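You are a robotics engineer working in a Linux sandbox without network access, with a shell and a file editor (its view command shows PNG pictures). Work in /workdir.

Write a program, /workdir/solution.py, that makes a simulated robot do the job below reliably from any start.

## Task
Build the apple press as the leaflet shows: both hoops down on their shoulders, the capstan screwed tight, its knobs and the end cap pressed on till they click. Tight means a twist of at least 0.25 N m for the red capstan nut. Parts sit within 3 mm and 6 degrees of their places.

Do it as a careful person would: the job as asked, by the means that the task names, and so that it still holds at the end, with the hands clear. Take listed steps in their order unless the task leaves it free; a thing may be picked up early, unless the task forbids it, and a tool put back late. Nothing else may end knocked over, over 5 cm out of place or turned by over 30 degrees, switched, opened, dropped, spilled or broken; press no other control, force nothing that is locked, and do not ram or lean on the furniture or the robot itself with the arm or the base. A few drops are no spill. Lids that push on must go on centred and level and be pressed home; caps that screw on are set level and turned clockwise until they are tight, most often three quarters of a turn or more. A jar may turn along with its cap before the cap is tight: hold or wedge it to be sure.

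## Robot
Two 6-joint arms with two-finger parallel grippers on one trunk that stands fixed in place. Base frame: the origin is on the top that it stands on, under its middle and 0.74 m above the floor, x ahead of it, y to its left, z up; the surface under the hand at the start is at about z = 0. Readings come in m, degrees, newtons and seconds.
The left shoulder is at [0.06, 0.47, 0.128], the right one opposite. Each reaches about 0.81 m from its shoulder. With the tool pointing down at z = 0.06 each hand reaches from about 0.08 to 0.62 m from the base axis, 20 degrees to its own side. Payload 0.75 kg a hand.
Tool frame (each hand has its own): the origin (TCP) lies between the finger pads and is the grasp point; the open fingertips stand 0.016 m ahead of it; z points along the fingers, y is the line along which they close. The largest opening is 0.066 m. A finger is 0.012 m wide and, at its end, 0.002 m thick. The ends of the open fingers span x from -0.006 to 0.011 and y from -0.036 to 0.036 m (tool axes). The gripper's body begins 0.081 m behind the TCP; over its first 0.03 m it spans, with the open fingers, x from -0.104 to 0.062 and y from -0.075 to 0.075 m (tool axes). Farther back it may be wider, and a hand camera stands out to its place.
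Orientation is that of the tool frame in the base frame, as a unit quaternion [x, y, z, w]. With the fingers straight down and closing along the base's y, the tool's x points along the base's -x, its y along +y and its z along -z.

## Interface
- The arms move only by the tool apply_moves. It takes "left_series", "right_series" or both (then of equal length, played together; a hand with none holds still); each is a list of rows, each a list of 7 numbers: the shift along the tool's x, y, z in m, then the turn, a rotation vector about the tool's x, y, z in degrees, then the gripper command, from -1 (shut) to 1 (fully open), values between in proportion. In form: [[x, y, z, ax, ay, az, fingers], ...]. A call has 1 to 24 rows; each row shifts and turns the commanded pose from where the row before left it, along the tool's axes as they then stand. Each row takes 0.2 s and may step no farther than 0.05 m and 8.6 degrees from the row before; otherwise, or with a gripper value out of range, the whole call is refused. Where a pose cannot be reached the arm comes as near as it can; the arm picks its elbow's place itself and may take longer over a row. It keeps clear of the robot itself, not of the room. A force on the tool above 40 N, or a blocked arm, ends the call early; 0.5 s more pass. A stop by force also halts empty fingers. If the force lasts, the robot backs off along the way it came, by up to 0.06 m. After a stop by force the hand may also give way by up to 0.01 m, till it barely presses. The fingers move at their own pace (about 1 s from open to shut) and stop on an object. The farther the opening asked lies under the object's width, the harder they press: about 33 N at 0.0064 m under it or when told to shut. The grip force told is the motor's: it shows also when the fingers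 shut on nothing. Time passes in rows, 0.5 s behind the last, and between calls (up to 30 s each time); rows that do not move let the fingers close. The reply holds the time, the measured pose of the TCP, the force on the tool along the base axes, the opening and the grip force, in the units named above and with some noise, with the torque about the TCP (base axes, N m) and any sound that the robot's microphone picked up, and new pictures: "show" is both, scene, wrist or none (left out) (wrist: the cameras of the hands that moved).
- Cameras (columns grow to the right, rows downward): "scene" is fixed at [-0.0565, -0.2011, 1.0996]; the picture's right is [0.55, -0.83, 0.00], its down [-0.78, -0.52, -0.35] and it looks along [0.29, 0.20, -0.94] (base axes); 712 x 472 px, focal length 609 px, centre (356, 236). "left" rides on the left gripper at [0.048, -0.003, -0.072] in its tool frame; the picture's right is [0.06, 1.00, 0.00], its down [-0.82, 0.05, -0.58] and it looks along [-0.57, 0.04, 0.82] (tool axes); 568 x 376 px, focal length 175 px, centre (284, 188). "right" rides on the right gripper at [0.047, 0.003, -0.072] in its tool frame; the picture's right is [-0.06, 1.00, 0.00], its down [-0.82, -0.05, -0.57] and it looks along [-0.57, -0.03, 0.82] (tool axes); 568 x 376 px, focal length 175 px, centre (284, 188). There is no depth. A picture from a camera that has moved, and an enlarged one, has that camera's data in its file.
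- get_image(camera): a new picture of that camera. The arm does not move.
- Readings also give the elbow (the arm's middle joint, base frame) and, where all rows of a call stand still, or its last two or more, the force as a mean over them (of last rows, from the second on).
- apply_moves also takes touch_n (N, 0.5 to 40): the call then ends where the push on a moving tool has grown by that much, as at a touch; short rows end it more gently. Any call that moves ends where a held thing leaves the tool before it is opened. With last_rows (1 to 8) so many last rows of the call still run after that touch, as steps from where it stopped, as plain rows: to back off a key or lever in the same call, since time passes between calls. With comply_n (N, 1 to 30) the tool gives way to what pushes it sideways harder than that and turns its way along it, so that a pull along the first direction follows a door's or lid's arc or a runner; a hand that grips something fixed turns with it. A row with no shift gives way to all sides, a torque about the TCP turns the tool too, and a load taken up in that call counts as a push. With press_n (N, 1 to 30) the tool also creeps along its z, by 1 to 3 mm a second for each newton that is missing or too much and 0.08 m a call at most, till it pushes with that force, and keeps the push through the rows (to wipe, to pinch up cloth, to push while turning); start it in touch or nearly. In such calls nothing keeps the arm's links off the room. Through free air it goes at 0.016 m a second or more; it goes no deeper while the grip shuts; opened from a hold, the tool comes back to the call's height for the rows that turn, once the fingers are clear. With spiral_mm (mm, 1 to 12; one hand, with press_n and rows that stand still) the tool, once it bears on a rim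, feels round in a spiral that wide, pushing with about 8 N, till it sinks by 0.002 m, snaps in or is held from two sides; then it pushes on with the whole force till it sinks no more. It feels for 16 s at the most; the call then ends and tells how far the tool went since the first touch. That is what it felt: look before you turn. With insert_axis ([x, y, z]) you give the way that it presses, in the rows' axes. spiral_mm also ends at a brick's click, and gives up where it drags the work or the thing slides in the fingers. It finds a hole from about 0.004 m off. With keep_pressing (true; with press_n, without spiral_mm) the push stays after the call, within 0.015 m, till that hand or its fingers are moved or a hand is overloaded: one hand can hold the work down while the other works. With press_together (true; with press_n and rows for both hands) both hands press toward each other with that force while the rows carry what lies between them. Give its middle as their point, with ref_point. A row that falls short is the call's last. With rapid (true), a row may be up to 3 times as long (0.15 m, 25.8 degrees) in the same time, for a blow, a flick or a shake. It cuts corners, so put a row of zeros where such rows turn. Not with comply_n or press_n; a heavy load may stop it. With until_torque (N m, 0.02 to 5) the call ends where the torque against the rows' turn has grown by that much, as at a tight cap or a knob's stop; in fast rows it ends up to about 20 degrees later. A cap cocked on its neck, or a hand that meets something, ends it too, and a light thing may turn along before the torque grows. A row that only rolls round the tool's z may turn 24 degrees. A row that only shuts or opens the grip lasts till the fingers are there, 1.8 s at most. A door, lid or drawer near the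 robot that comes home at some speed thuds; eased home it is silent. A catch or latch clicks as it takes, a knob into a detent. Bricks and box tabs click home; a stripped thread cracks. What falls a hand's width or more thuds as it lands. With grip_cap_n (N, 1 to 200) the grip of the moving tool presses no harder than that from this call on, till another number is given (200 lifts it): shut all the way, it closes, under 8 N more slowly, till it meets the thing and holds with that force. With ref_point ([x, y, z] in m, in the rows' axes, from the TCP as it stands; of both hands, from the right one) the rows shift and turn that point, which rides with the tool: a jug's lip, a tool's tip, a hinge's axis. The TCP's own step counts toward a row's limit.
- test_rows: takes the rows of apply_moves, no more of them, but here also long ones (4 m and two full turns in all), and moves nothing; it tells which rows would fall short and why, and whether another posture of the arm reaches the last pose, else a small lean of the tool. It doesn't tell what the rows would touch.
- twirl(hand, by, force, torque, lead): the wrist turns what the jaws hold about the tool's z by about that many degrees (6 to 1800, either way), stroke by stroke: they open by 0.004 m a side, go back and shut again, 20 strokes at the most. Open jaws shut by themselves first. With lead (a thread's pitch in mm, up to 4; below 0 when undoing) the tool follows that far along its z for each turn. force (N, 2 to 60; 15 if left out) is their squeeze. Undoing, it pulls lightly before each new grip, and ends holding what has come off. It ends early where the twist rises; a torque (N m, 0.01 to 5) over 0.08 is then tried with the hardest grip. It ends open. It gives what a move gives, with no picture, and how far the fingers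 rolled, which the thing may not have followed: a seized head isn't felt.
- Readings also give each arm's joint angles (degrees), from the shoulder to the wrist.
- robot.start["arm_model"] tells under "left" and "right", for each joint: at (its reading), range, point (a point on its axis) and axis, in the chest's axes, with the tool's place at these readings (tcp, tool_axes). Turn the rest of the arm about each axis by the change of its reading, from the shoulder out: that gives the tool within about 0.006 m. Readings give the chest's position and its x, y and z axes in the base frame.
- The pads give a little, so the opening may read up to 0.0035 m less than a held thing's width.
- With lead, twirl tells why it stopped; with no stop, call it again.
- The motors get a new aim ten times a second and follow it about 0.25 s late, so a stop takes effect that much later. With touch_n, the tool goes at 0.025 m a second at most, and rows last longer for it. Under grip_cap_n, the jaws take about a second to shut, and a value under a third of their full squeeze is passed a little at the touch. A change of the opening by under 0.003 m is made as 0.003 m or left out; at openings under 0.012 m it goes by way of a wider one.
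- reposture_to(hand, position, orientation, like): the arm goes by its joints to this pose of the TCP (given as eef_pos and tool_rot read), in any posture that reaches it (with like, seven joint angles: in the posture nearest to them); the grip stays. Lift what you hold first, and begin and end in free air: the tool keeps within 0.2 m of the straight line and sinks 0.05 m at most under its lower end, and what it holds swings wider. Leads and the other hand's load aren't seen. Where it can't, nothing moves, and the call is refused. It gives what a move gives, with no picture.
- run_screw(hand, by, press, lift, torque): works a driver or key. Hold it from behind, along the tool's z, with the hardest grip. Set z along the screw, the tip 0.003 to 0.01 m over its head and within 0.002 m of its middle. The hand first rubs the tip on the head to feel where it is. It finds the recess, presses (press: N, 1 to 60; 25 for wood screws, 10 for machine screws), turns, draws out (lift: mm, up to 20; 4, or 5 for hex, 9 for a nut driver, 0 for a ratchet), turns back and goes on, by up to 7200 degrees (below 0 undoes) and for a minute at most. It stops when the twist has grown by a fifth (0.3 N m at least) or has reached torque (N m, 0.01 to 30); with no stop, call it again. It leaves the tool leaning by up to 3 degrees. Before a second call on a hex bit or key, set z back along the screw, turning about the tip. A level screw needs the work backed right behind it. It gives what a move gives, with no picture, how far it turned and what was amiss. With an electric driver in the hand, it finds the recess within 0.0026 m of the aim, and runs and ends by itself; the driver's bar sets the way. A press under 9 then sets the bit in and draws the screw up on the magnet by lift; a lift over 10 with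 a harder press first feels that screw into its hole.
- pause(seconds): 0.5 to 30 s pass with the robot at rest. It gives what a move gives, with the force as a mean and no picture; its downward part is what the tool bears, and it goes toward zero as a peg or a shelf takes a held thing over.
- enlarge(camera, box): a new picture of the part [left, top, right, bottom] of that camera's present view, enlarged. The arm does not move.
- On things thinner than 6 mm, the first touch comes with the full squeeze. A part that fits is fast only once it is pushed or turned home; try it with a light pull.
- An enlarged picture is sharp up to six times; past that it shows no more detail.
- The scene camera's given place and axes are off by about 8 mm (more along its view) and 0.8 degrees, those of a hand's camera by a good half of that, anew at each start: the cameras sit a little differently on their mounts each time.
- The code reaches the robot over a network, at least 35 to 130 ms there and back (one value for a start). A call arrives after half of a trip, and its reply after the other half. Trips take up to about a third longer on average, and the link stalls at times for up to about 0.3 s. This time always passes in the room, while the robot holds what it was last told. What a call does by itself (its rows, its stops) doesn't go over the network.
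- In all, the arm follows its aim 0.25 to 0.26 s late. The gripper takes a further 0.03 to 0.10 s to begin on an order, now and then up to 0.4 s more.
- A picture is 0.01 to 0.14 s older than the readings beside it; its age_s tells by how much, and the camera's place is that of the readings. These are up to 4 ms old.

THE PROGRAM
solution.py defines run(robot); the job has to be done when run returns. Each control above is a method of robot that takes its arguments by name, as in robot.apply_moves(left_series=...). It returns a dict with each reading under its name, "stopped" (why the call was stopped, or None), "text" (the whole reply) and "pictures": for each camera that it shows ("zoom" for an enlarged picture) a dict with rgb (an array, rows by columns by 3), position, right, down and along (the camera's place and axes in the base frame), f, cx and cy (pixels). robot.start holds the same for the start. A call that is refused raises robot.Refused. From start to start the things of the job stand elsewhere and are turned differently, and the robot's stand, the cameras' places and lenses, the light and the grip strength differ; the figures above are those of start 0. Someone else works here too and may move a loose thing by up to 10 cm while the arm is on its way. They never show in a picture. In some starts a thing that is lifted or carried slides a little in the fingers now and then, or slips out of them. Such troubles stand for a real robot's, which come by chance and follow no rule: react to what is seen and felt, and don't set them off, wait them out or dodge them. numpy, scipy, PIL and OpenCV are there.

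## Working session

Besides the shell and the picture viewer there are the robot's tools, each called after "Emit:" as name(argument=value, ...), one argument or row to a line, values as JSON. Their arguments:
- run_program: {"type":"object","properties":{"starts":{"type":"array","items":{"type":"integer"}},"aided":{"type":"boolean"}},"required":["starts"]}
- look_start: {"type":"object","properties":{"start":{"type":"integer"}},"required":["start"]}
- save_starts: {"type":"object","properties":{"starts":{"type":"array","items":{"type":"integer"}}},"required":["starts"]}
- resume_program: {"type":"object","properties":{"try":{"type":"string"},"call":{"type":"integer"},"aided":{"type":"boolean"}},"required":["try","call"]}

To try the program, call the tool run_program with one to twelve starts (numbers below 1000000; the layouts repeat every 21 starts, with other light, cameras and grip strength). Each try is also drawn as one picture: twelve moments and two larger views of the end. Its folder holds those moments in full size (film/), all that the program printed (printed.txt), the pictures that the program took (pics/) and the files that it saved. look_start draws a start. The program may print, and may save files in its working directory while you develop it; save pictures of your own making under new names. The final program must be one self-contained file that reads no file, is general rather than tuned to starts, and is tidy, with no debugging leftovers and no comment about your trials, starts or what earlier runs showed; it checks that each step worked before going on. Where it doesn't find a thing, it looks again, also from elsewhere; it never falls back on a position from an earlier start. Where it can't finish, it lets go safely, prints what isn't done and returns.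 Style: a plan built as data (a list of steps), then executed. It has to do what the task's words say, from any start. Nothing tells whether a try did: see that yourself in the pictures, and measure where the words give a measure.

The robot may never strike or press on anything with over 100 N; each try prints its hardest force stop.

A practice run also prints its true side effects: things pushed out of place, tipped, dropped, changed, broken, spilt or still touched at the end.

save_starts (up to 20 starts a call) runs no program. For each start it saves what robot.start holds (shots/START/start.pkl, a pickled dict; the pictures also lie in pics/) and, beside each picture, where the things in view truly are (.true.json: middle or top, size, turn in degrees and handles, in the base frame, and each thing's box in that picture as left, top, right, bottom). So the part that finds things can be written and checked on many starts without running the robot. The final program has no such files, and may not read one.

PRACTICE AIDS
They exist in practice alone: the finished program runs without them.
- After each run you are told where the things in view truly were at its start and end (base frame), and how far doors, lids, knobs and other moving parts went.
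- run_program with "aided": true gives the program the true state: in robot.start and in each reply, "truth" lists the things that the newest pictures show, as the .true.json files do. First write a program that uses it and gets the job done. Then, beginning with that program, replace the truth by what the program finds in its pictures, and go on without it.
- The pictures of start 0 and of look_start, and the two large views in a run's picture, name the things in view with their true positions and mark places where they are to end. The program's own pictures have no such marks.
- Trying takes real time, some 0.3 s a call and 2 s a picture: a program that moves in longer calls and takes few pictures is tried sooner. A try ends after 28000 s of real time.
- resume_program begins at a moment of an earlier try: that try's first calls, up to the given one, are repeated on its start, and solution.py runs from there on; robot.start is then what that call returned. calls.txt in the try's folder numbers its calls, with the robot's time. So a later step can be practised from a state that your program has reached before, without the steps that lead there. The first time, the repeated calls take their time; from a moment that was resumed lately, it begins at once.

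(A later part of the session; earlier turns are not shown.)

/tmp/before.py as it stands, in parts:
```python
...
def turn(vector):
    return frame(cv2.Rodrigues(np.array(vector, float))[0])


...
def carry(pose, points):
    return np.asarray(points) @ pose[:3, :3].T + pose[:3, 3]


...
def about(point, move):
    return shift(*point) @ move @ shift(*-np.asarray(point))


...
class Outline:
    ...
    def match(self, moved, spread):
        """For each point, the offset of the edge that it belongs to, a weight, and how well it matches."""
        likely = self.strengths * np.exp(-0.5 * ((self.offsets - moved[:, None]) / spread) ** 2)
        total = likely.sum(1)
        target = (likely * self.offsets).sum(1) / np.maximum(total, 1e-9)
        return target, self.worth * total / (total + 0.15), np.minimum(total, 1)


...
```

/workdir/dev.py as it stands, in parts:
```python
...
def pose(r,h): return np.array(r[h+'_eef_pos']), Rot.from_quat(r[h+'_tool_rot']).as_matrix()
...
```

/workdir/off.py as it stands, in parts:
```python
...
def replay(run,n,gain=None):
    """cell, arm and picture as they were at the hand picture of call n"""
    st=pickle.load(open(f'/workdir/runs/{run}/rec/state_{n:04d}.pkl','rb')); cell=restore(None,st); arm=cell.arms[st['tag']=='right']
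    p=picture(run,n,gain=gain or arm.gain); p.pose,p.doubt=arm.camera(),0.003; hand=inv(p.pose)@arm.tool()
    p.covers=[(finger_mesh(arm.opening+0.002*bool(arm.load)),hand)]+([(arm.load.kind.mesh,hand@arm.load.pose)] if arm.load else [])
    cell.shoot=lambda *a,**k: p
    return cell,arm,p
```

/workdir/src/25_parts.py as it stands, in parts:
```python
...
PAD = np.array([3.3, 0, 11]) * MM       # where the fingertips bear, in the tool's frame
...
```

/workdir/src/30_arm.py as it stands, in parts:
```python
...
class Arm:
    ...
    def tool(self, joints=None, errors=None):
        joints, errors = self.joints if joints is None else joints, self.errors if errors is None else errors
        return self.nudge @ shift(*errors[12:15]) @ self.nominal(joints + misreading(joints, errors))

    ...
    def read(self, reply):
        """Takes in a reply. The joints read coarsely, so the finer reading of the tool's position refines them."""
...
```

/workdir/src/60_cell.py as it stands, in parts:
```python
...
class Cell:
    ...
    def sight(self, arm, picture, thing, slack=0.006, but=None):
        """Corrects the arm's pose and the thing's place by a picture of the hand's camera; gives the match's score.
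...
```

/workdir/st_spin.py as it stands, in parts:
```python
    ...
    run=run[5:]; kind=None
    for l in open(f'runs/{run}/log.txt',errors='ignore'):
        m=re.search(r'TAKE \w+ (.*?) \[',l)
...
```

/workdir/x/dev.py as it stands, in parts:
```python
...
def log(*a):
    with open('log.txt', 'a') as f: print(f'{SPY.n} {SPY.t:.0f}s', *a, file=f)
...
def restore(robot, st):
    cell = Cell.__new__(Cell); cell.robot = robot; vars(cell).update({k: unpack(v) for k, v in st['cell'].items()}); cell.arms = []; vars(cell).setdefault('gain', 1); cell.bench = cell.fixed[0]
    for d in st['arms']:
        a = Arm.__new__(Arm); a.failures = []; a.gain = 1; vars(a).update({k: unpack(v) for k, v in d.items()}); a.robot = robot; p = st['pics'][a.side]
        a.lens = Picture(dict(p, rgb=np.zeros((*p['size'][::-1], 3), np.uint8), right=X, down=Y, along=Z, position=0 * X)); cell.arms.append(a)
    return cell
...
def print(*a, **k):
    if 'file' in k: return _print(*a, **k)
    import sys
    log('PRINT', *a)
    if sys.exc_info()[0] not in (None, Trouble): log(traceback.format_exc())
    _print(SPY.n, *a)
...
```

View /tmp/m.png

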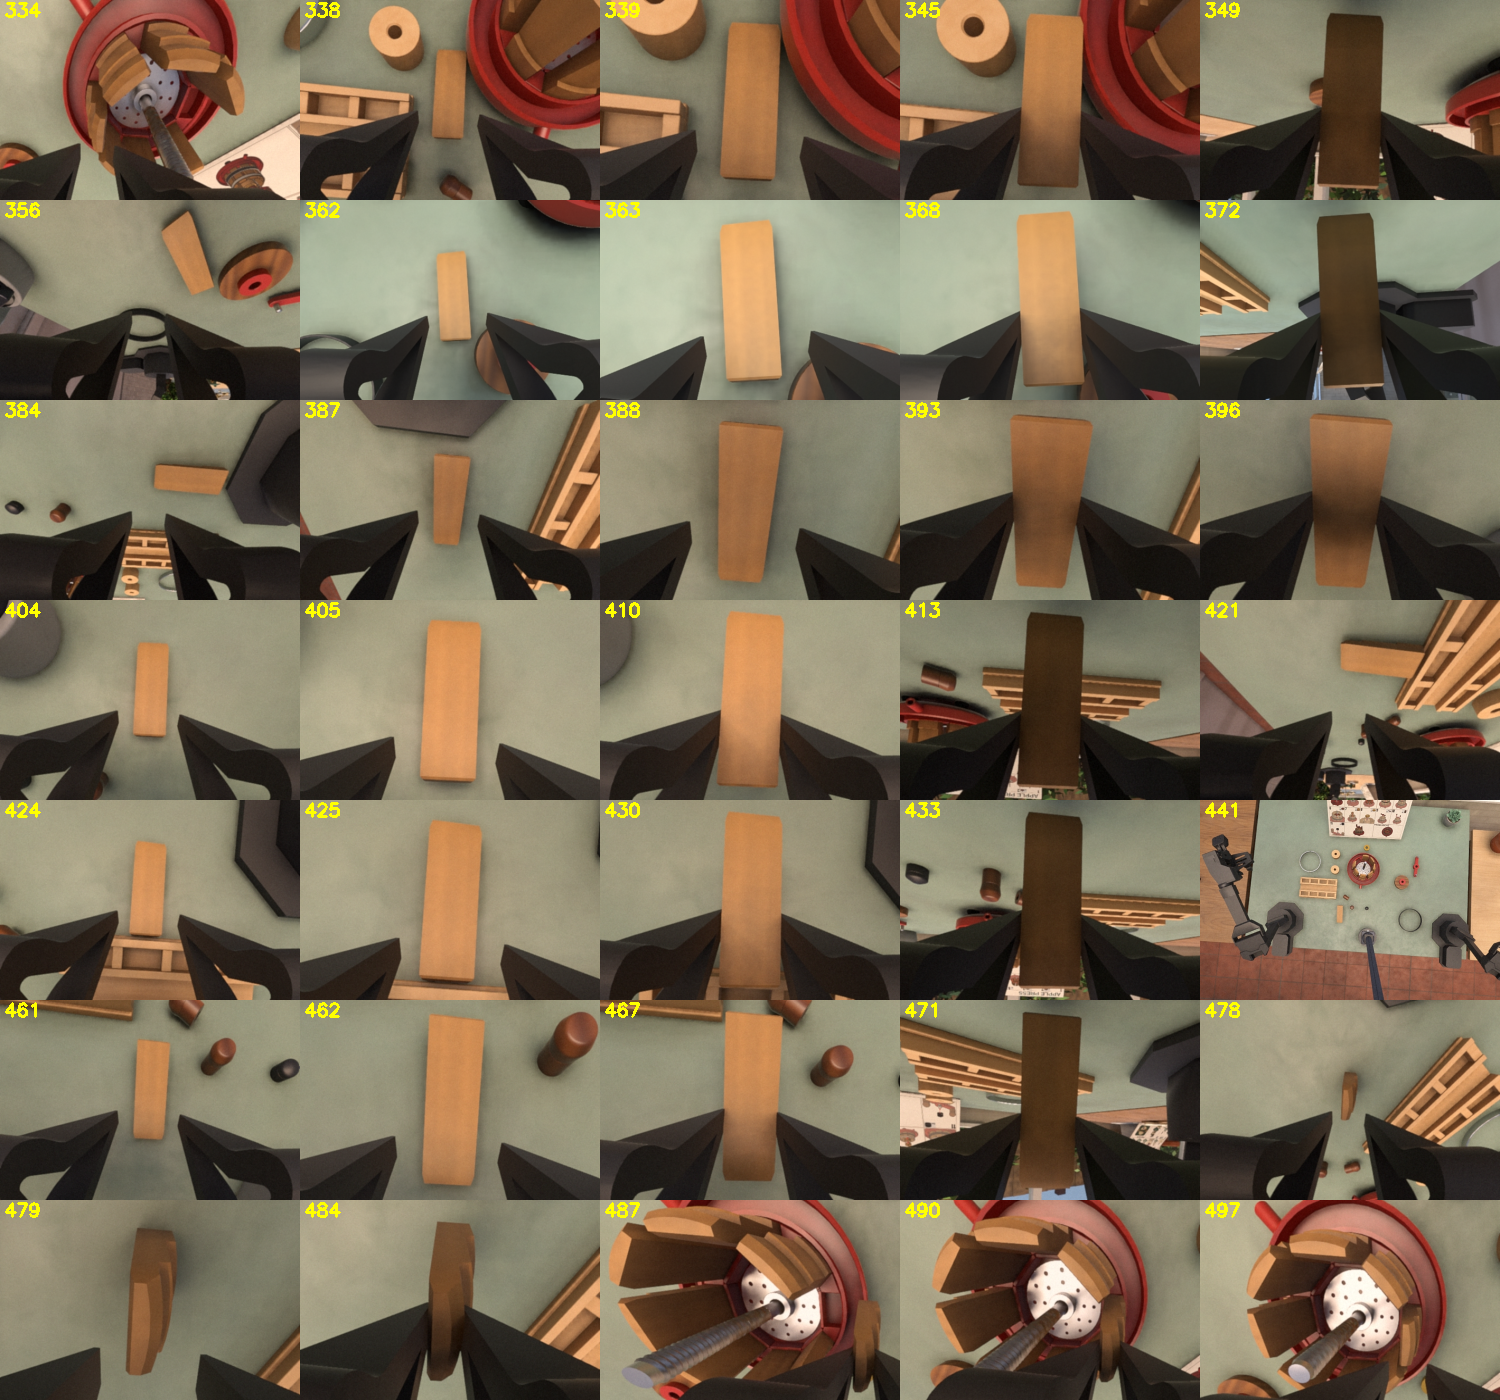

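```bash
cd /workdir; cat > t_flip.py <<'E'
from off import *
import sys,re,copy
from multiprocessing import Pool
def one(run):
    out=[]; L=open(f'runs/{run}/log.txt').read().split('\n'); want=None
    for l in L:
        m=re.match(r'(\d+) \S+ TAKE (\w+) ([a-z ]+) \[',l)
        if m: want=m.group(3)
        m=re.match(r'(\d+) \S+ sight ([a-z ]+) (0\.\d+)',l)
        if m and m.group(2)==want:
            n=int(m.group(1)); name=want; want=None
            if name not in('stave','knob','end cap','capstan','block'): continue
            st=pickle.load(open(f'runs/{run}/rec/state_{n:04d}.pkl','rb')); cell=restore(None,st); arm=cell.arms[st['tag']=='right']
            ts=[t for t in cell.loose if t.kind.name==name]
            i=cell.loose.index(min(ts,key=lambda t:np.linalg.norm(t.middle-carry(arm.tool(),PAD+.045*Z)+0*Z)))
            if cell.loose[i].upright: continue
            s=[]
            for flip in (0,1):
                cell,arm,p=replay(run,n); t=cell.loose[i]
                if flip: t.pose=about(t.middle,turn(np.pi*Z))@t.pose
                s.append(cell.sight(arm,p,t))
            out.append(f"{name.replace(' ','_')} {run} {n} xup {t.pose[2,0]:.1f} {s[0]:.2f} {s[1]:.2f} {s[0]-s[1]:.2f}")
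    return out
runs=[d.split('/')[-1] for p in sys.argv[1:] for d in sorted(glob.glob(f'runs/{p}_start*'))]
with Pool(2) as P:
    for o in P.imap(one,runs):
        for l in o: print(l)
E
time python3 t_flip.py 033 036 040 053 054 055 > /tmp/flip.txt; for k in stave knob end_cap capstan block; do echo "$k: $(grep -c ^$k /tmp/flip.txt)"; grep ^$k /tmp/flip.txt | sort -k8 -n | head -7; done; echo; grep '^stave' /tmp/flip.txt | awk '$5<-0.5'
```

```text
stave: 26
stave 040_start38 354 xup -1.0 0.00 0.00 0.00
stave 040_start38 380 xup -1.0 0.45 0.38 0.08
stave 033_start5 403 xup 1.0 0.66 0.39 0.27
stave 040_start38 400 xup 1.0 0.71 0.44 0.27
stave 054_start62 770 xup 1.0 0.66 0.38 0.27
stave 040_start30 346 xup 1.0 0.72 0.45 0.28
stave 053_start62 410 xup 1.0 0.65 0.36 0.29
knob: 123
knob 033_start8 733 xup -1.0 0.00 0.66 -0.66
knob 040_start33 683 xup -1.0 0.69 0.41 0.28
knob 033_start0 728 xup -1.0 0.69 0.40 0.29
knob 053_start53 910 xup -1.0 0.68 0.39 0.29
knob 036_start20 846 xup -1.0 0.68 0.38 0.30
knob 036_start25 773 xup -1.0 0.68 0.38 0.30
knob 053_start54 678 xup -1.0 0.69 0.39 0.30
end_cap: 0
capstan: 1
capstan 055_start72 545 xup 0.0 0.56 0.00 0.56
block: 0

stave 040_start38 354 xup -1.0 0.00 0.00 0.00
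stave 040_start38 380 xup -1.0 0.45 0.38 0.08
real	0m19.652s
user	0m34.530s
sys	0m1.043s
```

```bash
cd /workdir && md5sum solution.py old/final_056.py && diff -r src old/src_056 && wc -l src/*
```

```text
5c1a1e16e032e1c75e2ef2a585193f7c  solution.py
5c1a1e16e032e1c75e2ef2a585193f7c  old/final_056.py
    86 src/00_head.py
    77 src/10_mesh.py
   198 src/20_fit.py
   186 src/25_parts.py
   244 src/30_arm.py
   210 src/40_find.py
   109 src/50_space.py
   229 src/55_ways.py
   355 src/60_cell.py
   246 src/70_hands.py
   103 src/72_push.py
    96 src/75_screw.py
   129 src/80_plan.py
  2268 total
```

```bash
cd /workdir && cat src/00_head.py src/30_arm.py
```

```text
"""Builds the apple press of the leaflet with two arms.

Every part is found by fitting its model to the pictures. The hand's camera then steers each
grasp and each insertion, because the arms' own readings are some degrees off.
"""
import contextlib
import copy
import functools
import itertools
from collections.abc import Callable
from dataclasses import dataclass, field, replace

import cv2
import numpy as np
from numpy.linalg import inv
from scipy.ndimage import minimum_filter1d
from scipy.optimize import least_squares
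from scipy.spatial import cKDTree
from scipy.spatial.transform import Rotation

cv2.setNumThreads(1)

MM = 0.001
DEG = np.pi / 180
X, Y, Z = np.eye(3)


# ---------------------------------------------------------------- poses (4 x 4 matrices)

def unit(v):
    return v / np.maximum(np.linalg.norm(v, axis=-1, keepdims=True), 1e-12)


def frame(rotation=None, position=(0, 0, 0)):
    pose = np.eye(4)
    if rotation is not None:
        pose[:3, :3] = rotation
    pose[:3, 3] = position
    return pose


def shift(x=0.0, y=0.0, z=0.0):
    return frame(None, (x, y, z))


def turn(vector):
    return frame(cv2.Rodrigues(np.array(vector, float))[0])


def twist(six):
    """The pose that shifts by the first three numbers and turns by the last three."""
    return frame(turn(six[3:])[:3, :3], six[:3])


def rotvec(pose):
    return Rotation.from_matrix(pose[:3, :3]).as_rotvec()


def six_of(pose):
    return np.r_[pose[:3, 3], rotvec(pose)]


def carry(pose, points):
    return np.asarray(points) @ pose[:3, :3].T + pose[:3, 3]


def yaw_of(pose):
    return np.arctan2(pose[1, 0], pose[0, 0])


def wrap(angle, period=2 * np.pi):
    return (angle + period / 2) % period - period / 2


def flat(x, y, yaw=0.0, z=0.0):
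    return shift(x, y, z) @ turn(yaw * Z)


def about(point, move):
    return shift(*point) @ move @ shift(*-np.asarray(point))


def turn_onto(a, b):
    """The smallest turn that takes direction a to direction b."""
    axis = np.cross(a, b)
    return turn(unit(axis) * np.arctan2(np.linalg.norm(axis), np.dot(a, b)))


# ---------------------------------------------------------------- arms

WIDEST = 0.066
UPPER_ARM, FOREARM, HAND = np.array([0.06, 0, 0.3]), 0.3, 0.2
LOWEST = np.radians([-168, -98, 19, -160, 12, -168])
HIGHEST = np.radians([168, 66, 170, 160, 121, 168])
STIFFNESS = np.array([90, 250, 260, 50, 100, 35])     # N m to a radian
USUAL, PARKED = np.radians([0, 15, 75, 0, 80, 0]), np.radians([-25, -22, 101, 0, 101, 0])


class Trouble(Exception):
    """A step didn't work out; it may be tried again."""


def misreading(joints, errors):
    """How far the joints truly stand from their readings."""
    return errors[:6] + errors[15:21] * np.sin(joints) + errors[21:] * np.cos(joints)


class Lag:
    """How far each joint stays behind its aim: by its weight, by friction, and by a rest that holds only nearby."""

    def __init__(self):
        self.sizes = np.radians([[0, 0.22, 0], [-0.92, 0.58, 0], [-0.35, 0.5, 0],
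                                 [0.58, 0.19, 0], [-0.26, 0.19, 0], [0, 0.33, 0]])
        self.doubts = np.array([np.diag(np.maximum(0.3 * row, 0.1 * DEG) ** 2) for row in np.abs(self.sizes)])

    @staticmethod
    def terms(joints, ways):
        weight, rubbing = np.ones(6), np.ones(6)
        weight[1] = (np.sin(joints[1] + 0.2) + np.sin(joints[1] + joints[2])) / 1.17
        weight[3] = np.sin(joints[3]) * np.sin(joints[4]) * np.sin(joints[1] + joints[2])
        rubbing[1] = 0.1 + 0.9 * abs(weight[1])
        return np.c_[weight, ways * rubbing, np.ones(6)]

    def at(self, joints, ways):
        return (self.terms(joints, ways) * self.sizes).sum(1)

    def forget(self, moved):
        kept = np.exp(-moved / (30 * DEG))
        self.sizes[:, 2] *= kept
        self.doubts *= np.outer([1, 1, kept], [1, 1, kept])
        self.doubts[:, 2, 2] += (1.03 - kept ** 2) * (0.15 * DEG) ** 2

    def learn(self, joints, ways, behind, chosen):
        errors = behind - self.at(joints, ways)
        stretched = np.array([0, 0.5, 1, 0, 0.5, 0]) * 0.03 * DEG / np.sin(joints[2] / 2 - 0.1) ** 1.5
        noise = np.array([0.11, 0.11, 0.11, 0.11, 0.11, 0.15]) * DEG + stretched
        for k in np.flatnonzero(chosen & (np.abs(errors) < 1.2 * DEG)):
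            terms = self.terms(joints, ways)[k]
            gain = self.doubts[k] @ terms / (terms @ self.doubts[k] @ terms + noise[k] ** 2)
            self.sizes[k] += gain * errors[k]
            self.doubts[k] -= np.outer(gain, terms @ self.doubts[k])


class Arm:
    """One arm. Joints are those that it reads; poses are true ones, as far as errors is known."""

    def __init__(self, robot, side):
        self.robot, self.side = robot, side
        self.sign = 1 if side == 'right' else -1
        self.shoulder = np.array([0.06, -0.47 * self.sign, 0.128])
        self.errors = np.zeros(27)      # joint offsets, the camera's place on the hand, the base's shift, the joints' waves
        self.nudge = np.eye(4)          # what the last look found to be left of the error
        self.sighted = None             # the joints at that look
        self.load = None                # the thing that it holds, with its pose in the tool's frame
        self.source = None              # the tool's pose at which it took that thing
        self.lag, self.adrift = Lag(), True     # adrift: the motors' aim is only roughly known
        self.fingers = WIDEST
        self.failures = []              # the tool's poses at which the present step went wrong
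        self.clicks = 0                 # how many were heard while it moved
        self.read(robot.start)
        self.aim = self.joints
        first = Picture(robot.start['pictures'][side])
        self.lens, self.gain, self.mount = first, gain_for(first), inv(self.nominal(self.joints)) @ first.told

    @property
    def parked(self):
        return np.abs(self.joints - PARKED).max() < 4 * DEG

    def links(self, joints):
        """The elbow, the wrist and the tool's pose for each row of joint angles."""
        q = np.atleast_2d(joints) * [self.sign, 1, 1, self.sign, 1, self.sign]
        fore = Rotation.from_euler('ZY', np.c_[q[:, 0], q[:, 1] + q[:, 2]])
        elbow = self.shoulder + Rotation.from_euler('ZY', q[:, :2]).apply(UPPER_ARM)
        wrist = elbow + fore.apply(FOREARM * Z)
        tool = np.tile(np.eye(4), (len(q), 1, 1))
        tool[:, :3, :3] = (fore * Rotation.from_euler('ZYZ', q[:, 3:])).as_matrix()
        tool[:, :3, 3] = wrist + HAND * tool[:, :3, 2]
        return elbow, wrist, tool

    def nominal(self, joints):
        tools = self.links(joints)[2]
        return tools if np.ndim(joints) > 1 else tools[0]

    def solve(self, poses):
        """The joint angles for nominal poses; NaN where the arm is too short."""
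        reach = poses[..., :3, 3] - HAND * poses[..., :3, 2] - self.shoulder
        upper, bend = np.linalg.norm(UPPER_ARM), np.arctan2(UPPER_ARM[0], UPPER_ARM[2])
        cosine = ((reach ** 2).sum(-1) - upper ** 2 - FOREARM ** 2) / (2 * upper * FOREARM)
        elbow = np.arccos(np.clip(cosine, -1, 1))
        swing = np.arctan2(reach[..., 1], reach[..., 0])
        lift = (np.arctan2(np.hypot(reach[..., 0], reach[..., 1]), reach[..., 2]) - bend
                - np.arctan2(FOREARM * np.sin(elbow), upper + FOREARM * np.cos(elbow)))
        fore = Rotation.from_euler('ZY', np.stack([swing, lift + elbow + bend], -1)).as_matrix()
        m = np.swapaxes(fore, -1, -2) @ poses[..., :3, :3]
        q = np.stack([swing, lift, elbow + bend, np.arctan2(m[..., 1, 2], m[..., 0, 2]),
                      np.arccos(np.clip(m[..., 2, 2], -1, 1)), np.arctan2(m[..., 2, 1], -m[..., 2, 0])], -1)
        return np.where(cosine[..., None] < 1, q * [self.sign, 1, 1, self.sign, 1, self.sign], np.nan)

    def tool(self, joints=None, errors=None):
        joints, errors = self.joints if joints is None else joints, self.errors if errors is None else errors
        return self.nudge @ shift(*errors[12:15]) @ self.nominal(joints + misreading(joints, errors))

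    def camera(self, joints=None, errors=None):
        errors = self.errors if errors is None else errors
        return self.tool(joints, errors) @ twist(errors[6:12]) @ self.mount

    def joints_for(self, poses):
        true = self.solve(inv(self.nudge @ shift(*self.errors[12:15])) @ poses)
        return true - misreading(true - misreading(true, self.errors), self.errors)

    @staticmethod
    def allows(joints, spare=0.0):
        """Whether the joints lie in their ranges with this much to spare."""
        return ((joints > LOWEST + spare) & (joints < HIGHEST - spare)).all(-1)

    def read(self, reply):
        """Takes in a reply. The joints read coarsely, so the finer reading of the tool's position refines them."""
        self.reply = reply
        self.clicks += any(sound in reply['text'].partition('heard')[2] for sound in ('snap', 'click'))
        joints = np.radians(np.delete(reply[self.side + '_joint angles'], 2))
        places = self.nominal(joints + 1e-5 * np.eye(7, 6))[:, :3, 3]
        slopes = (places[:6] - places[6]) / 1e-5
        off = reply[self.side + '_eef_pos'] - places[6]
        self.joints = joints + slopes @ np.linalg.solve(slopes.T @ slopes + 0.01 * np.eye(3), off)
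        self.opening = reply[self.side + '_opening']
        self.force = np.array(reply.get(self.side + '_mean force', reply[self.side + '_ft_force']))
        self.torque = np.array(reply[self.side + '_ft_torque'])

    def slopes(self, point):
        """How a point of the tool's frame shifts, and how the tool turns, with each joint."""
        poses = self.tool(self.joints + 1e-5 * np.eye(7, 6)) @ shift(*point)
        return np.array([np.r_[(pose - poses[6])[:3, 3], rotvec(pose @ inv(poses[6]))] for pose in poses[:6]]).T / 1e-5

    def rows(self, aims):
        """The rows that take the motors' aim through these joint angles."""
        poses, rows = self.nominal(np.vstack([self.aim, aims])), []
        for a, b in zip(poses, poses[1:]):
            step = six_of(inv(a) @ b)
            count = int(max(np.linalg.norm(step[:3]) / 0.049, np.linalg.norm(step[3:]) / (8.5 * DEG))) + 1
            for k in range(count):
                part = six_of(inv(twist(step * k / count)) @ twist(step * (k + 1) / count))
                rows.append([*np.round(np.r_[part[:3], part[3:] / DEG], 9).tolist(), 2 * self.fingers / WIDEST - 1])
        return rows

    def send(self, aims, **options):
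        """Takes the motors' aim through these joint angles; returns why it stopped, if it did."""
        rows = self.rows(aims)
        for first in range(0, len(rows), 24):
            self.read(self.robot.apply_moves(**{self.side + '_series': rows[first:first + 24]}, **options))
            stopped = self.reply['stopped']
            if stopped or 'out of reach' in self.reply['text']:
                self.aim, self.adrift = self.joints + self.lag.at(self.joints, 0), True
                if not stopped:
                    raise Trouble('a place is out of reach')
                if self.load and 'left the tool' in stopped:
                    lost, self.load = self.load, None
                    raise Trouble(f'the {lost.kind.name} slipped out of the fingers')
                return stopped
        self.aim = aims[-1]
        return None

    def anchor(self):
        """Gives the motors a known aim again: where the arm stands or, if it is stretched, a little nearer."""
        self.lag.forget(np.pi)
        pose = self.nominal(self.joints + self.lag.at(self.joints, 0))
        inward = unit(self.shoulder - pose[:3, 3])
        aims = self.solve(np.array([shift(*nearer * inward) @ pose for nearer in np.arange(0, 6 * MM, MM)]))
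        aim = np.clip(aims[np.argmax(aims[:, 2] > LOWEST[2])], LOWEST - 3 * DEG, HIGHEST + 3 * DEG)
        pose = self.nominal(aim)
        try:
            self.read(self.robot.reposture_to(hand=self.side, position=pose[:3, 3].tolist(),
                                              orientation=Rotation.from_matrix(pose[:3, :3]).as_quat().tolist(),
                                              like=np.insert(aim / DEG, 2, 0).tolist()))
        except self.robot.Refused:
            return
        self.aim, self.adrift = aim, bool(self.reply['stopped'])

    def follow(self, path, free=True, **options):
        """Moves through these joint angles, aiming ahead of each joint by its lag.

        In free air the aim then goes back to where friction holds the joints still, and the lag is learnt.
        """
        if free:
            if self.adrift:
                self.anchor()
            self.lag.forget(np.abs(path[-1] - self.joints).max())
        start, ways, runs, aims = self.joints, np.zeros(6), np.zeros(6), []
        for before, joints in zip([start, *path], path):
            step = joints - before
            ways, runs = np.clip(ways + step / (0.04 * DEG), -1, 1), step + runs * (runs * step >= 0)
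            aims.append(joints + self.lag.at(joints, ways))
        rest = [aims[-1], aims[-1], path[-1] + self.lag.at(path[-1], 0)] if free else []
        stopped = self.send(aims + rest, **options)
        if free and not stopped:
            direct = np.abs(runs - (path[-1] - start)) < 1e-6
            self.lag.learn(self.joints, ways, aims[-1] - self.joints, np.abs(runs) > np.where(direct, 0.08, 0.8) * DEG)
            self.adrift = np.linalg.norm(self.miss(self.tool(path[-1]))) > 0.004
        return stopped

    def move(self, pose, step=0.012, **options):
        """Takes the tool along a straight line; returns why it stopped, if it did."""
        start = self.tool()
        way = six_of(inv(start) @ pose)
        count = int(max(np.linalg.norm(way[:3]) / step, np.linalg.norm(way[3:]) / (4 * DEG))) + 1
        path = self.joints_for(np.array([start @ twist(way * (k + 1) / count) for k in range(count)]))
        if not self.allows(path, -4 * DEG).all() or np.abs(np.diff([self.joints, *path], axis=0)).max() > 25 * DEG:
            raise Trouble('a place is out of reach')
        return self.follow(path, **options)

    def inch(self, point, offset):
        """Shifts a point of the tool's frame a little sideways by the two joints that do it best."""
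        slopes = self.slopes(point)[:2]
        pair = max(([0, 3], [0, 4], [3, 4]), key=lambda pair: abs(np.linalg.det(slopes[:, pair])))
        step = np.zeros(6)
        step[pair] = np.linalg.solve(slopes[:, pair], offset[:2])
        self.follow([self.joints + step * (np.abs(step) * np.linalg.norm(slopes, axis=0) > 0.25 * MM)])

    def lean(self, point, force, torque=(0, 0, 0), rows=4):
        """Aims the motors so that a point of the tool's frame pushes and twists that hard where it now stands."""
        offset = np.r_[force, torque] @ self.slopes(point) / STIFFNESS
        aim = self.joints + offset + self.lag.at(self.joints, np.clip(offset / (0.5 * DEG), -1, 1))
        return self.send([*np.linspace(self.aim, aim, rows + 1)[1:], aim, aim])

    def miss(self, pose, point=PAD):
        """How far a point of the tool's frame is from where this pose would have it."""
        return carry(pose, point) - carry(self.tool(), point)

    def grip(self, opening):
        self.fingers = float(np.clip(opening, 0, WIDEST))
        self.send([self.aim])
```

```bash
cd /workdir && cat src/70_hands.py
```

```text
# ---------------------------------------------------------------- taking and putting down

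DOWN = -Z
STAVES_TOP = SOLE * MM + STAVE.height


def creep(arm, pose, **options):
    """Goes slowly to a pose unless it meets something hard; gives the distance that is left."""
    arm.move(pose, 0.005, touch_n=20, **options)
    return np.linalg.norm(arm.miss(pose))


def settle(arm, pose, tolerance=0.0012, point=PAD, tries=4):
    """Goes to a pose in free air, and again as long as the arm comes to rest too far from it."""
    for _ in range(tries):
        if np.linalg.norm(arm.miss(pose, point)) > tolerance and arm.move(pose):
            raise Trouble('the hand met something')


def close_on(arm, thing, grasp):
    """Takes the open fingers from where they look at a thing to its grasp, and shuts them."""
    pose = thing.pose @ grasp.pose
    settle(arm, pose @ shift(z=-0.6 * HOVER), 0.0025, tries=2)
    for enough in (0.0018, 0.0022, 0.003, 0.004):
        if not enough < creep(arm, pose) < 0.007:
            break
    if arm.miss(pose) @ pose[:3, 2] > 0.004 or np.linalg.norm(arm.miss(pose)) > 0.006:
        raise Trouble(f'the fingers did not get round the {thing.kind.name}')
    arm.grip(0)
    if not -0.005 < arm.opening - grasp.width < 0.003:
        arm.grip(grasp.width + APPROACH)
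        raise Trouble(f'the fingers missed the {thing.kind.name}')


def draw_back(arm, way=None):
    """Draws the hand back along its fingers or else this way; it leans towards the shoulder if the arm is short."""
    tool = arm.tool()
    way, axis = -tool[:3, 2] if way is None else way, unit(np.cross(Z, arm.shoulder - tool[:3, 3]))
    poses = np.array([shift(*back * way) @ about(carry(tool, PAD), turn(lean * DEG * axis)) @ tool
                      for back in (HOVER, 0.6 * HOVER) for lean in (0, 3, 6, 10, 15, 20)])
    joints = arm.joints_for(poses)
    allowed = arm.allows(joints, -3 * DEG)
    if allowed.any():
        arm.move(poses[np.argmax(allowed * (1 + (joints[:, 2] > 31 * DEG)))], 0.009)


def let_go(arm, wider=RELEASE):
    arm.grip(arm.opening + wider + 0.001)
    arm.load = None
    draw_back(arm)


def take(cell, arm, thing, grasp):
    """Grasps a loose thing and lifts it; tells whether it was still where the grasp was planned for."""
    planned = thing.pose
    arm.fingers = min(grasp.width + APPROACH, WIDEST)
    cell.travel(arm, planned @ grasp.pose @ shift(z=-HOVER))
    for _ in range(2):
        cell.review(cell.shoot(arm), 0.3)
        if thing not in cell.loose or np.linalg.norm(thing.pose[:3, 3] - planned[:3, 3]) > 0.02:
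            return False
        if cell.sight(arm, cell.shoot(arm, thing.points, 12), thing) > DOUBTFUL:
            break
    else:
        cell.loose.remove(thing)
        return False
    if thing.kind.turns == 24 and thing.upright:
        thing.pose = frame(planned[:3, :3], thing.pose[:3, 3])
    close_on(arm, thing, grasp)
    held = inv(arm.tool()) @ thing.pose
    held[1, 3] -= (held @ grasp.pose)[1, 3]
    cell.loose.remove(thing)
    arm.load, arm.source = Thing(thing.kind, held), arm.tool()
    if arm.move(shift(z=LIFT) @ arm.tool(), 0.007):
        raise Trouble(f'the {thing.kind.name} did not come up')
    return True


def held(arm):
    """The grasp as it turned out."""
    return Grasp(inv(arm.load.pose), arm.opening + 0.001)


def plan_pick(cell, kind, seat):
    """The journey to the seat and its first grasp; standing parts come first, and a tight squeeze last."""
    if not any(thing.kind is kind for thing in cell.loose):
        cell.take_stock(cell.survey())
    parts = [thing for thing in cell.loose if thing.kind is kind]
    standing = [thing for thing in parts if thing.upright]
    for some, brush in ((standing, 0), (parts * (parts != standing), 0), (parts, 0.003), (parts, 0.007)):
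        if some:
            journey = Journey(Ways(cell.things(), brush), cell.arms, some, seat)
            pick = journey.first_pick()
            if pick.cost < np.inf:
                return journey, pick
    raise Trouble(f'no {kind.name} was found that a hand can bring')


def fetch(cell, kind, seat):
    """Takes whichever part of this kind has the easiest way to the seat, anew if need be; gives the arm that holds it."""
    stops = 0
    for _ in range(8):
        journey, pick = plan_pick(cell, kind, seat)
        (arm, grasp), pick.thing.pose = pick.hold, pick.pose
        if take(cell, arm, pick.thing, grasp):
            cell.gauge(arm, cell.shoot(arm, load_points(arm), 12), (1.5, 4))
            journey.ways = Ways(cell.things())
            cost = journey.ways.put(arm, seat, kind, held(arm)).cost + grasp.penalty - RELAY * stops
            stop = journey.stop(arm, held(arm), cell.bench) if cost > RELAY + journey.direct.min() else Choice()
            if cost < stop.cost + RELAY:
                return arm
            if stop.seat is None:
                raise Trouble(f'the {kind.name} lies badly in the hand')
            Placing(cell, arm, stop.seat).set_down()
            stops += 1
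        else:
            arm.failures.append(arm.tool())
    raise Trouble(f'no hand got a good hold on the {kind.name}')


def put_aside(cell, arm):
    """Stands the held part on the roomiest spot of the bench that the hand can bring it to, or else where it came from."""
    ways, kind = Ways(cell.things()), arm.load.kind
    stops, costs = bench_stops(cell.things(), kind)

    def finish(index):
        seat = Seat(cell.bench, stops[index] @ kind.twins, 0, clear=0.02)
        return Choice(costs[index] + ways.put(arm, seat, kind, held(arm)).cost, seat=seat)

    choice = cheapest(costs + bench_strains(arm, kind, held(arm), stops), finish)
    if choice.seat:
        with contextlib.suppress(Trouble):
            Placing(cell, arm, choice.seat).set_down()
    if arm.load:
        cell.travel(arm, shift(z=LIFT) @ arm.source)
        creep(arm, arm.source, free=False)
        let_go(arm)


def load_points(arm):
    return carry(arm.tool() @ arm.load.pose, arm.load.kind.mesh.points)


class Placing:
    """Takes the part that a hand holds to its seat."""

    def __init__(self, cell, arm, seat):
        self.cell, self.arm, self.seat, self.kind = cell, arm, seat, arm.load.kind
        self.choice = Ways(cell.things()).put(arm, seat, self.kind, held(arm))
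        if self.choice.pose is None:
            raise Trouble(f'the {self.kind.name} lies badly in the hand')
        self.foot = self.kind.mesh.middle * [1, 1, 0]

    @property
    def place(self):
        return self.seat.base.pose @ self.choice.pose

    @property
    def point(self):
        """The middle of the part's foot in the tool's frame."""
        return carry(self.arm.load.pose, self.foot)

    def tool_at(self, height, x=0.0, y=0.0):
        return self.place @ shift(x, y, height) @ inv(self.arm.load.pose)

    def offset(self):
        """Where the part's foot is, seen from its place."""
        return carry(inv(self.place) @ self.arm.tool(), self.point) - self.foot

    def look(self, slack, grip_slacks):
        """Measures the held part and the base that it goes on in one picture."""
        cell, arm, base = self.cell, self.arm, self.seat.base
        picture = cell.shoot(arm, np.vstack([load_points(arm), base.points]), 4)
        if cell.gauge(arm, picture, grip_slacks) < DOUBTFUL / 2:
            raise Trouble(f'the {self.kind.name} does not show in the hand')
        if cell.sight(arm, picture, base, slack) < DOUBTFUL:
            raise Trouble(f'the {base.kind.name} does not show where it was')

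    def line_up(self, height, tolerance, x=0.0, y=0.0):
        """Brings the foot to this height over its place."""
        arm, goal = self.arm, self.tool_at(height, x, y)
        for attempt in range(5):
            off = arm.miss(goal, self.point)
            if attempt == 0 or abs(off[2]) > 0.0012 + tolerance or np.hypot(*off[:2]) > 0.004:
                if arm.move(goal, 0.008):
                    raise Trouble(f'the {self.kind.name} met something on its way')
            elif np.hypot(*off[:2]) > tolerance:
                arm.inch(self.point, off)

    def present(self):
        """Brings the part by way of its door to just above the seat's mouth."""
        x, y, z = self.choice.door
        self.cell.travel(self.arm, self.tool_at(self.seat.entry + z, x, y))
        self.look(0.006, (0.5, 2))
        if any(self.choice.door):
            self.line_up(self.seat.entry + z, 0.004, x, y)
        self.line_up(self.seat.entry, 0.002)

    def feel_in(self, aside):
        """Sets the part lightly on the mouth, this far aside, feels round and presses a little; tells whether it is in."""
        arm, mouth = self.arm, self.seat.mouth
        self.line_up(mouth + 0.0035, 0.0006, aside.real, aside.imag)
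        touch = self.tool_at(mouth - 0.0025, aside.real, aside.imag)
        arm.move(shift(*arm.miss(touch, self.point) * [0.3, 0.3, 1]) @ arm.tool(), 0.003, free=False)
        shares = np.linspace(0, 1, 22)[1:]
        spiral = aside + np.r_[0.003 * np.minimum(1.3 * shares, 8 * (1 - shares)) * np.exp(17j * shares), 0, 0]
        depths = np.r_[0.002 + 0.0035 * shares, 0.0075, 0.0095]
        poses = np.array([self.tool_at(mouth - depth, spot.real, spot.imag) for depth, spot in zip(depths, spiral)])
        arm.follow(arm.joints_for(poses), free=False)
        return self.offset()[2] < mouth - 0.0058

    def insert(self):
        """Puts the part in, and lowers it as far as the hand has room."""
        for attempt, aside in enumerate([0j, 0j, *(0.0025 * np.exp(2.5j * np.arange(5)))]):
            if attempt % 4 == 0:
                self.present()
            self.look(0.003, (0.1, 1.5))
            if self.feel_in(aside):
                break
            self.arm.move(shift(z=self.seat.entry - self.offset()[2]) @ self.arm.tool(), 0.005)
        else:
            raise Trouble(f'the {self.kind.name} did not go in')
        if self.offset()[2] > self.choice.drop + 0.003:
            creep(self.arm, self.tool_at(self.choice.drop + 0.001), free=False)

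    def drape(self):
        """Lowers a hoop round the staves, step by step, till it has passed the last ledge above its shoulders."""
        self.present()
        for height, tolerance in ((STAVES_TOP + 0.007 - self.place[2, 3], 0.0015), (self.seat.drop + 0.012, 0.0008)):
            self.look(0.003, (0.3, 1.5))
            self.line_up(height, tolerance)
        self.look(0.003, (0.3, 1.5))
        self.arm.move(self.tool_at(self.seat.drop), 0.002, free=False)

    def set_down(self):
        """Stands the part on the bench."""
        cell, arm = self.cell, self.arm
        cell.travel(arm, shift(z=self.seat.entry) @ self.tool_at(0))
        cell.gauge(arm, cell.shoot(arm, load_points(arm), 12))
        settle(arm, shift(z=0.008) @ self.tool_at(0), 0.002, tries=2)
        creep(arm, shift(z=-0.003) @ self.tool_at(0), free=False)
        off = carry(arm.tool() @ arm.load.pose, self.foot) - carry(self.place, self.foot)
        let_go(arm)
        cell.loose.append(Thing(self.kind, shift(*off[:2]) @ self.place))
```

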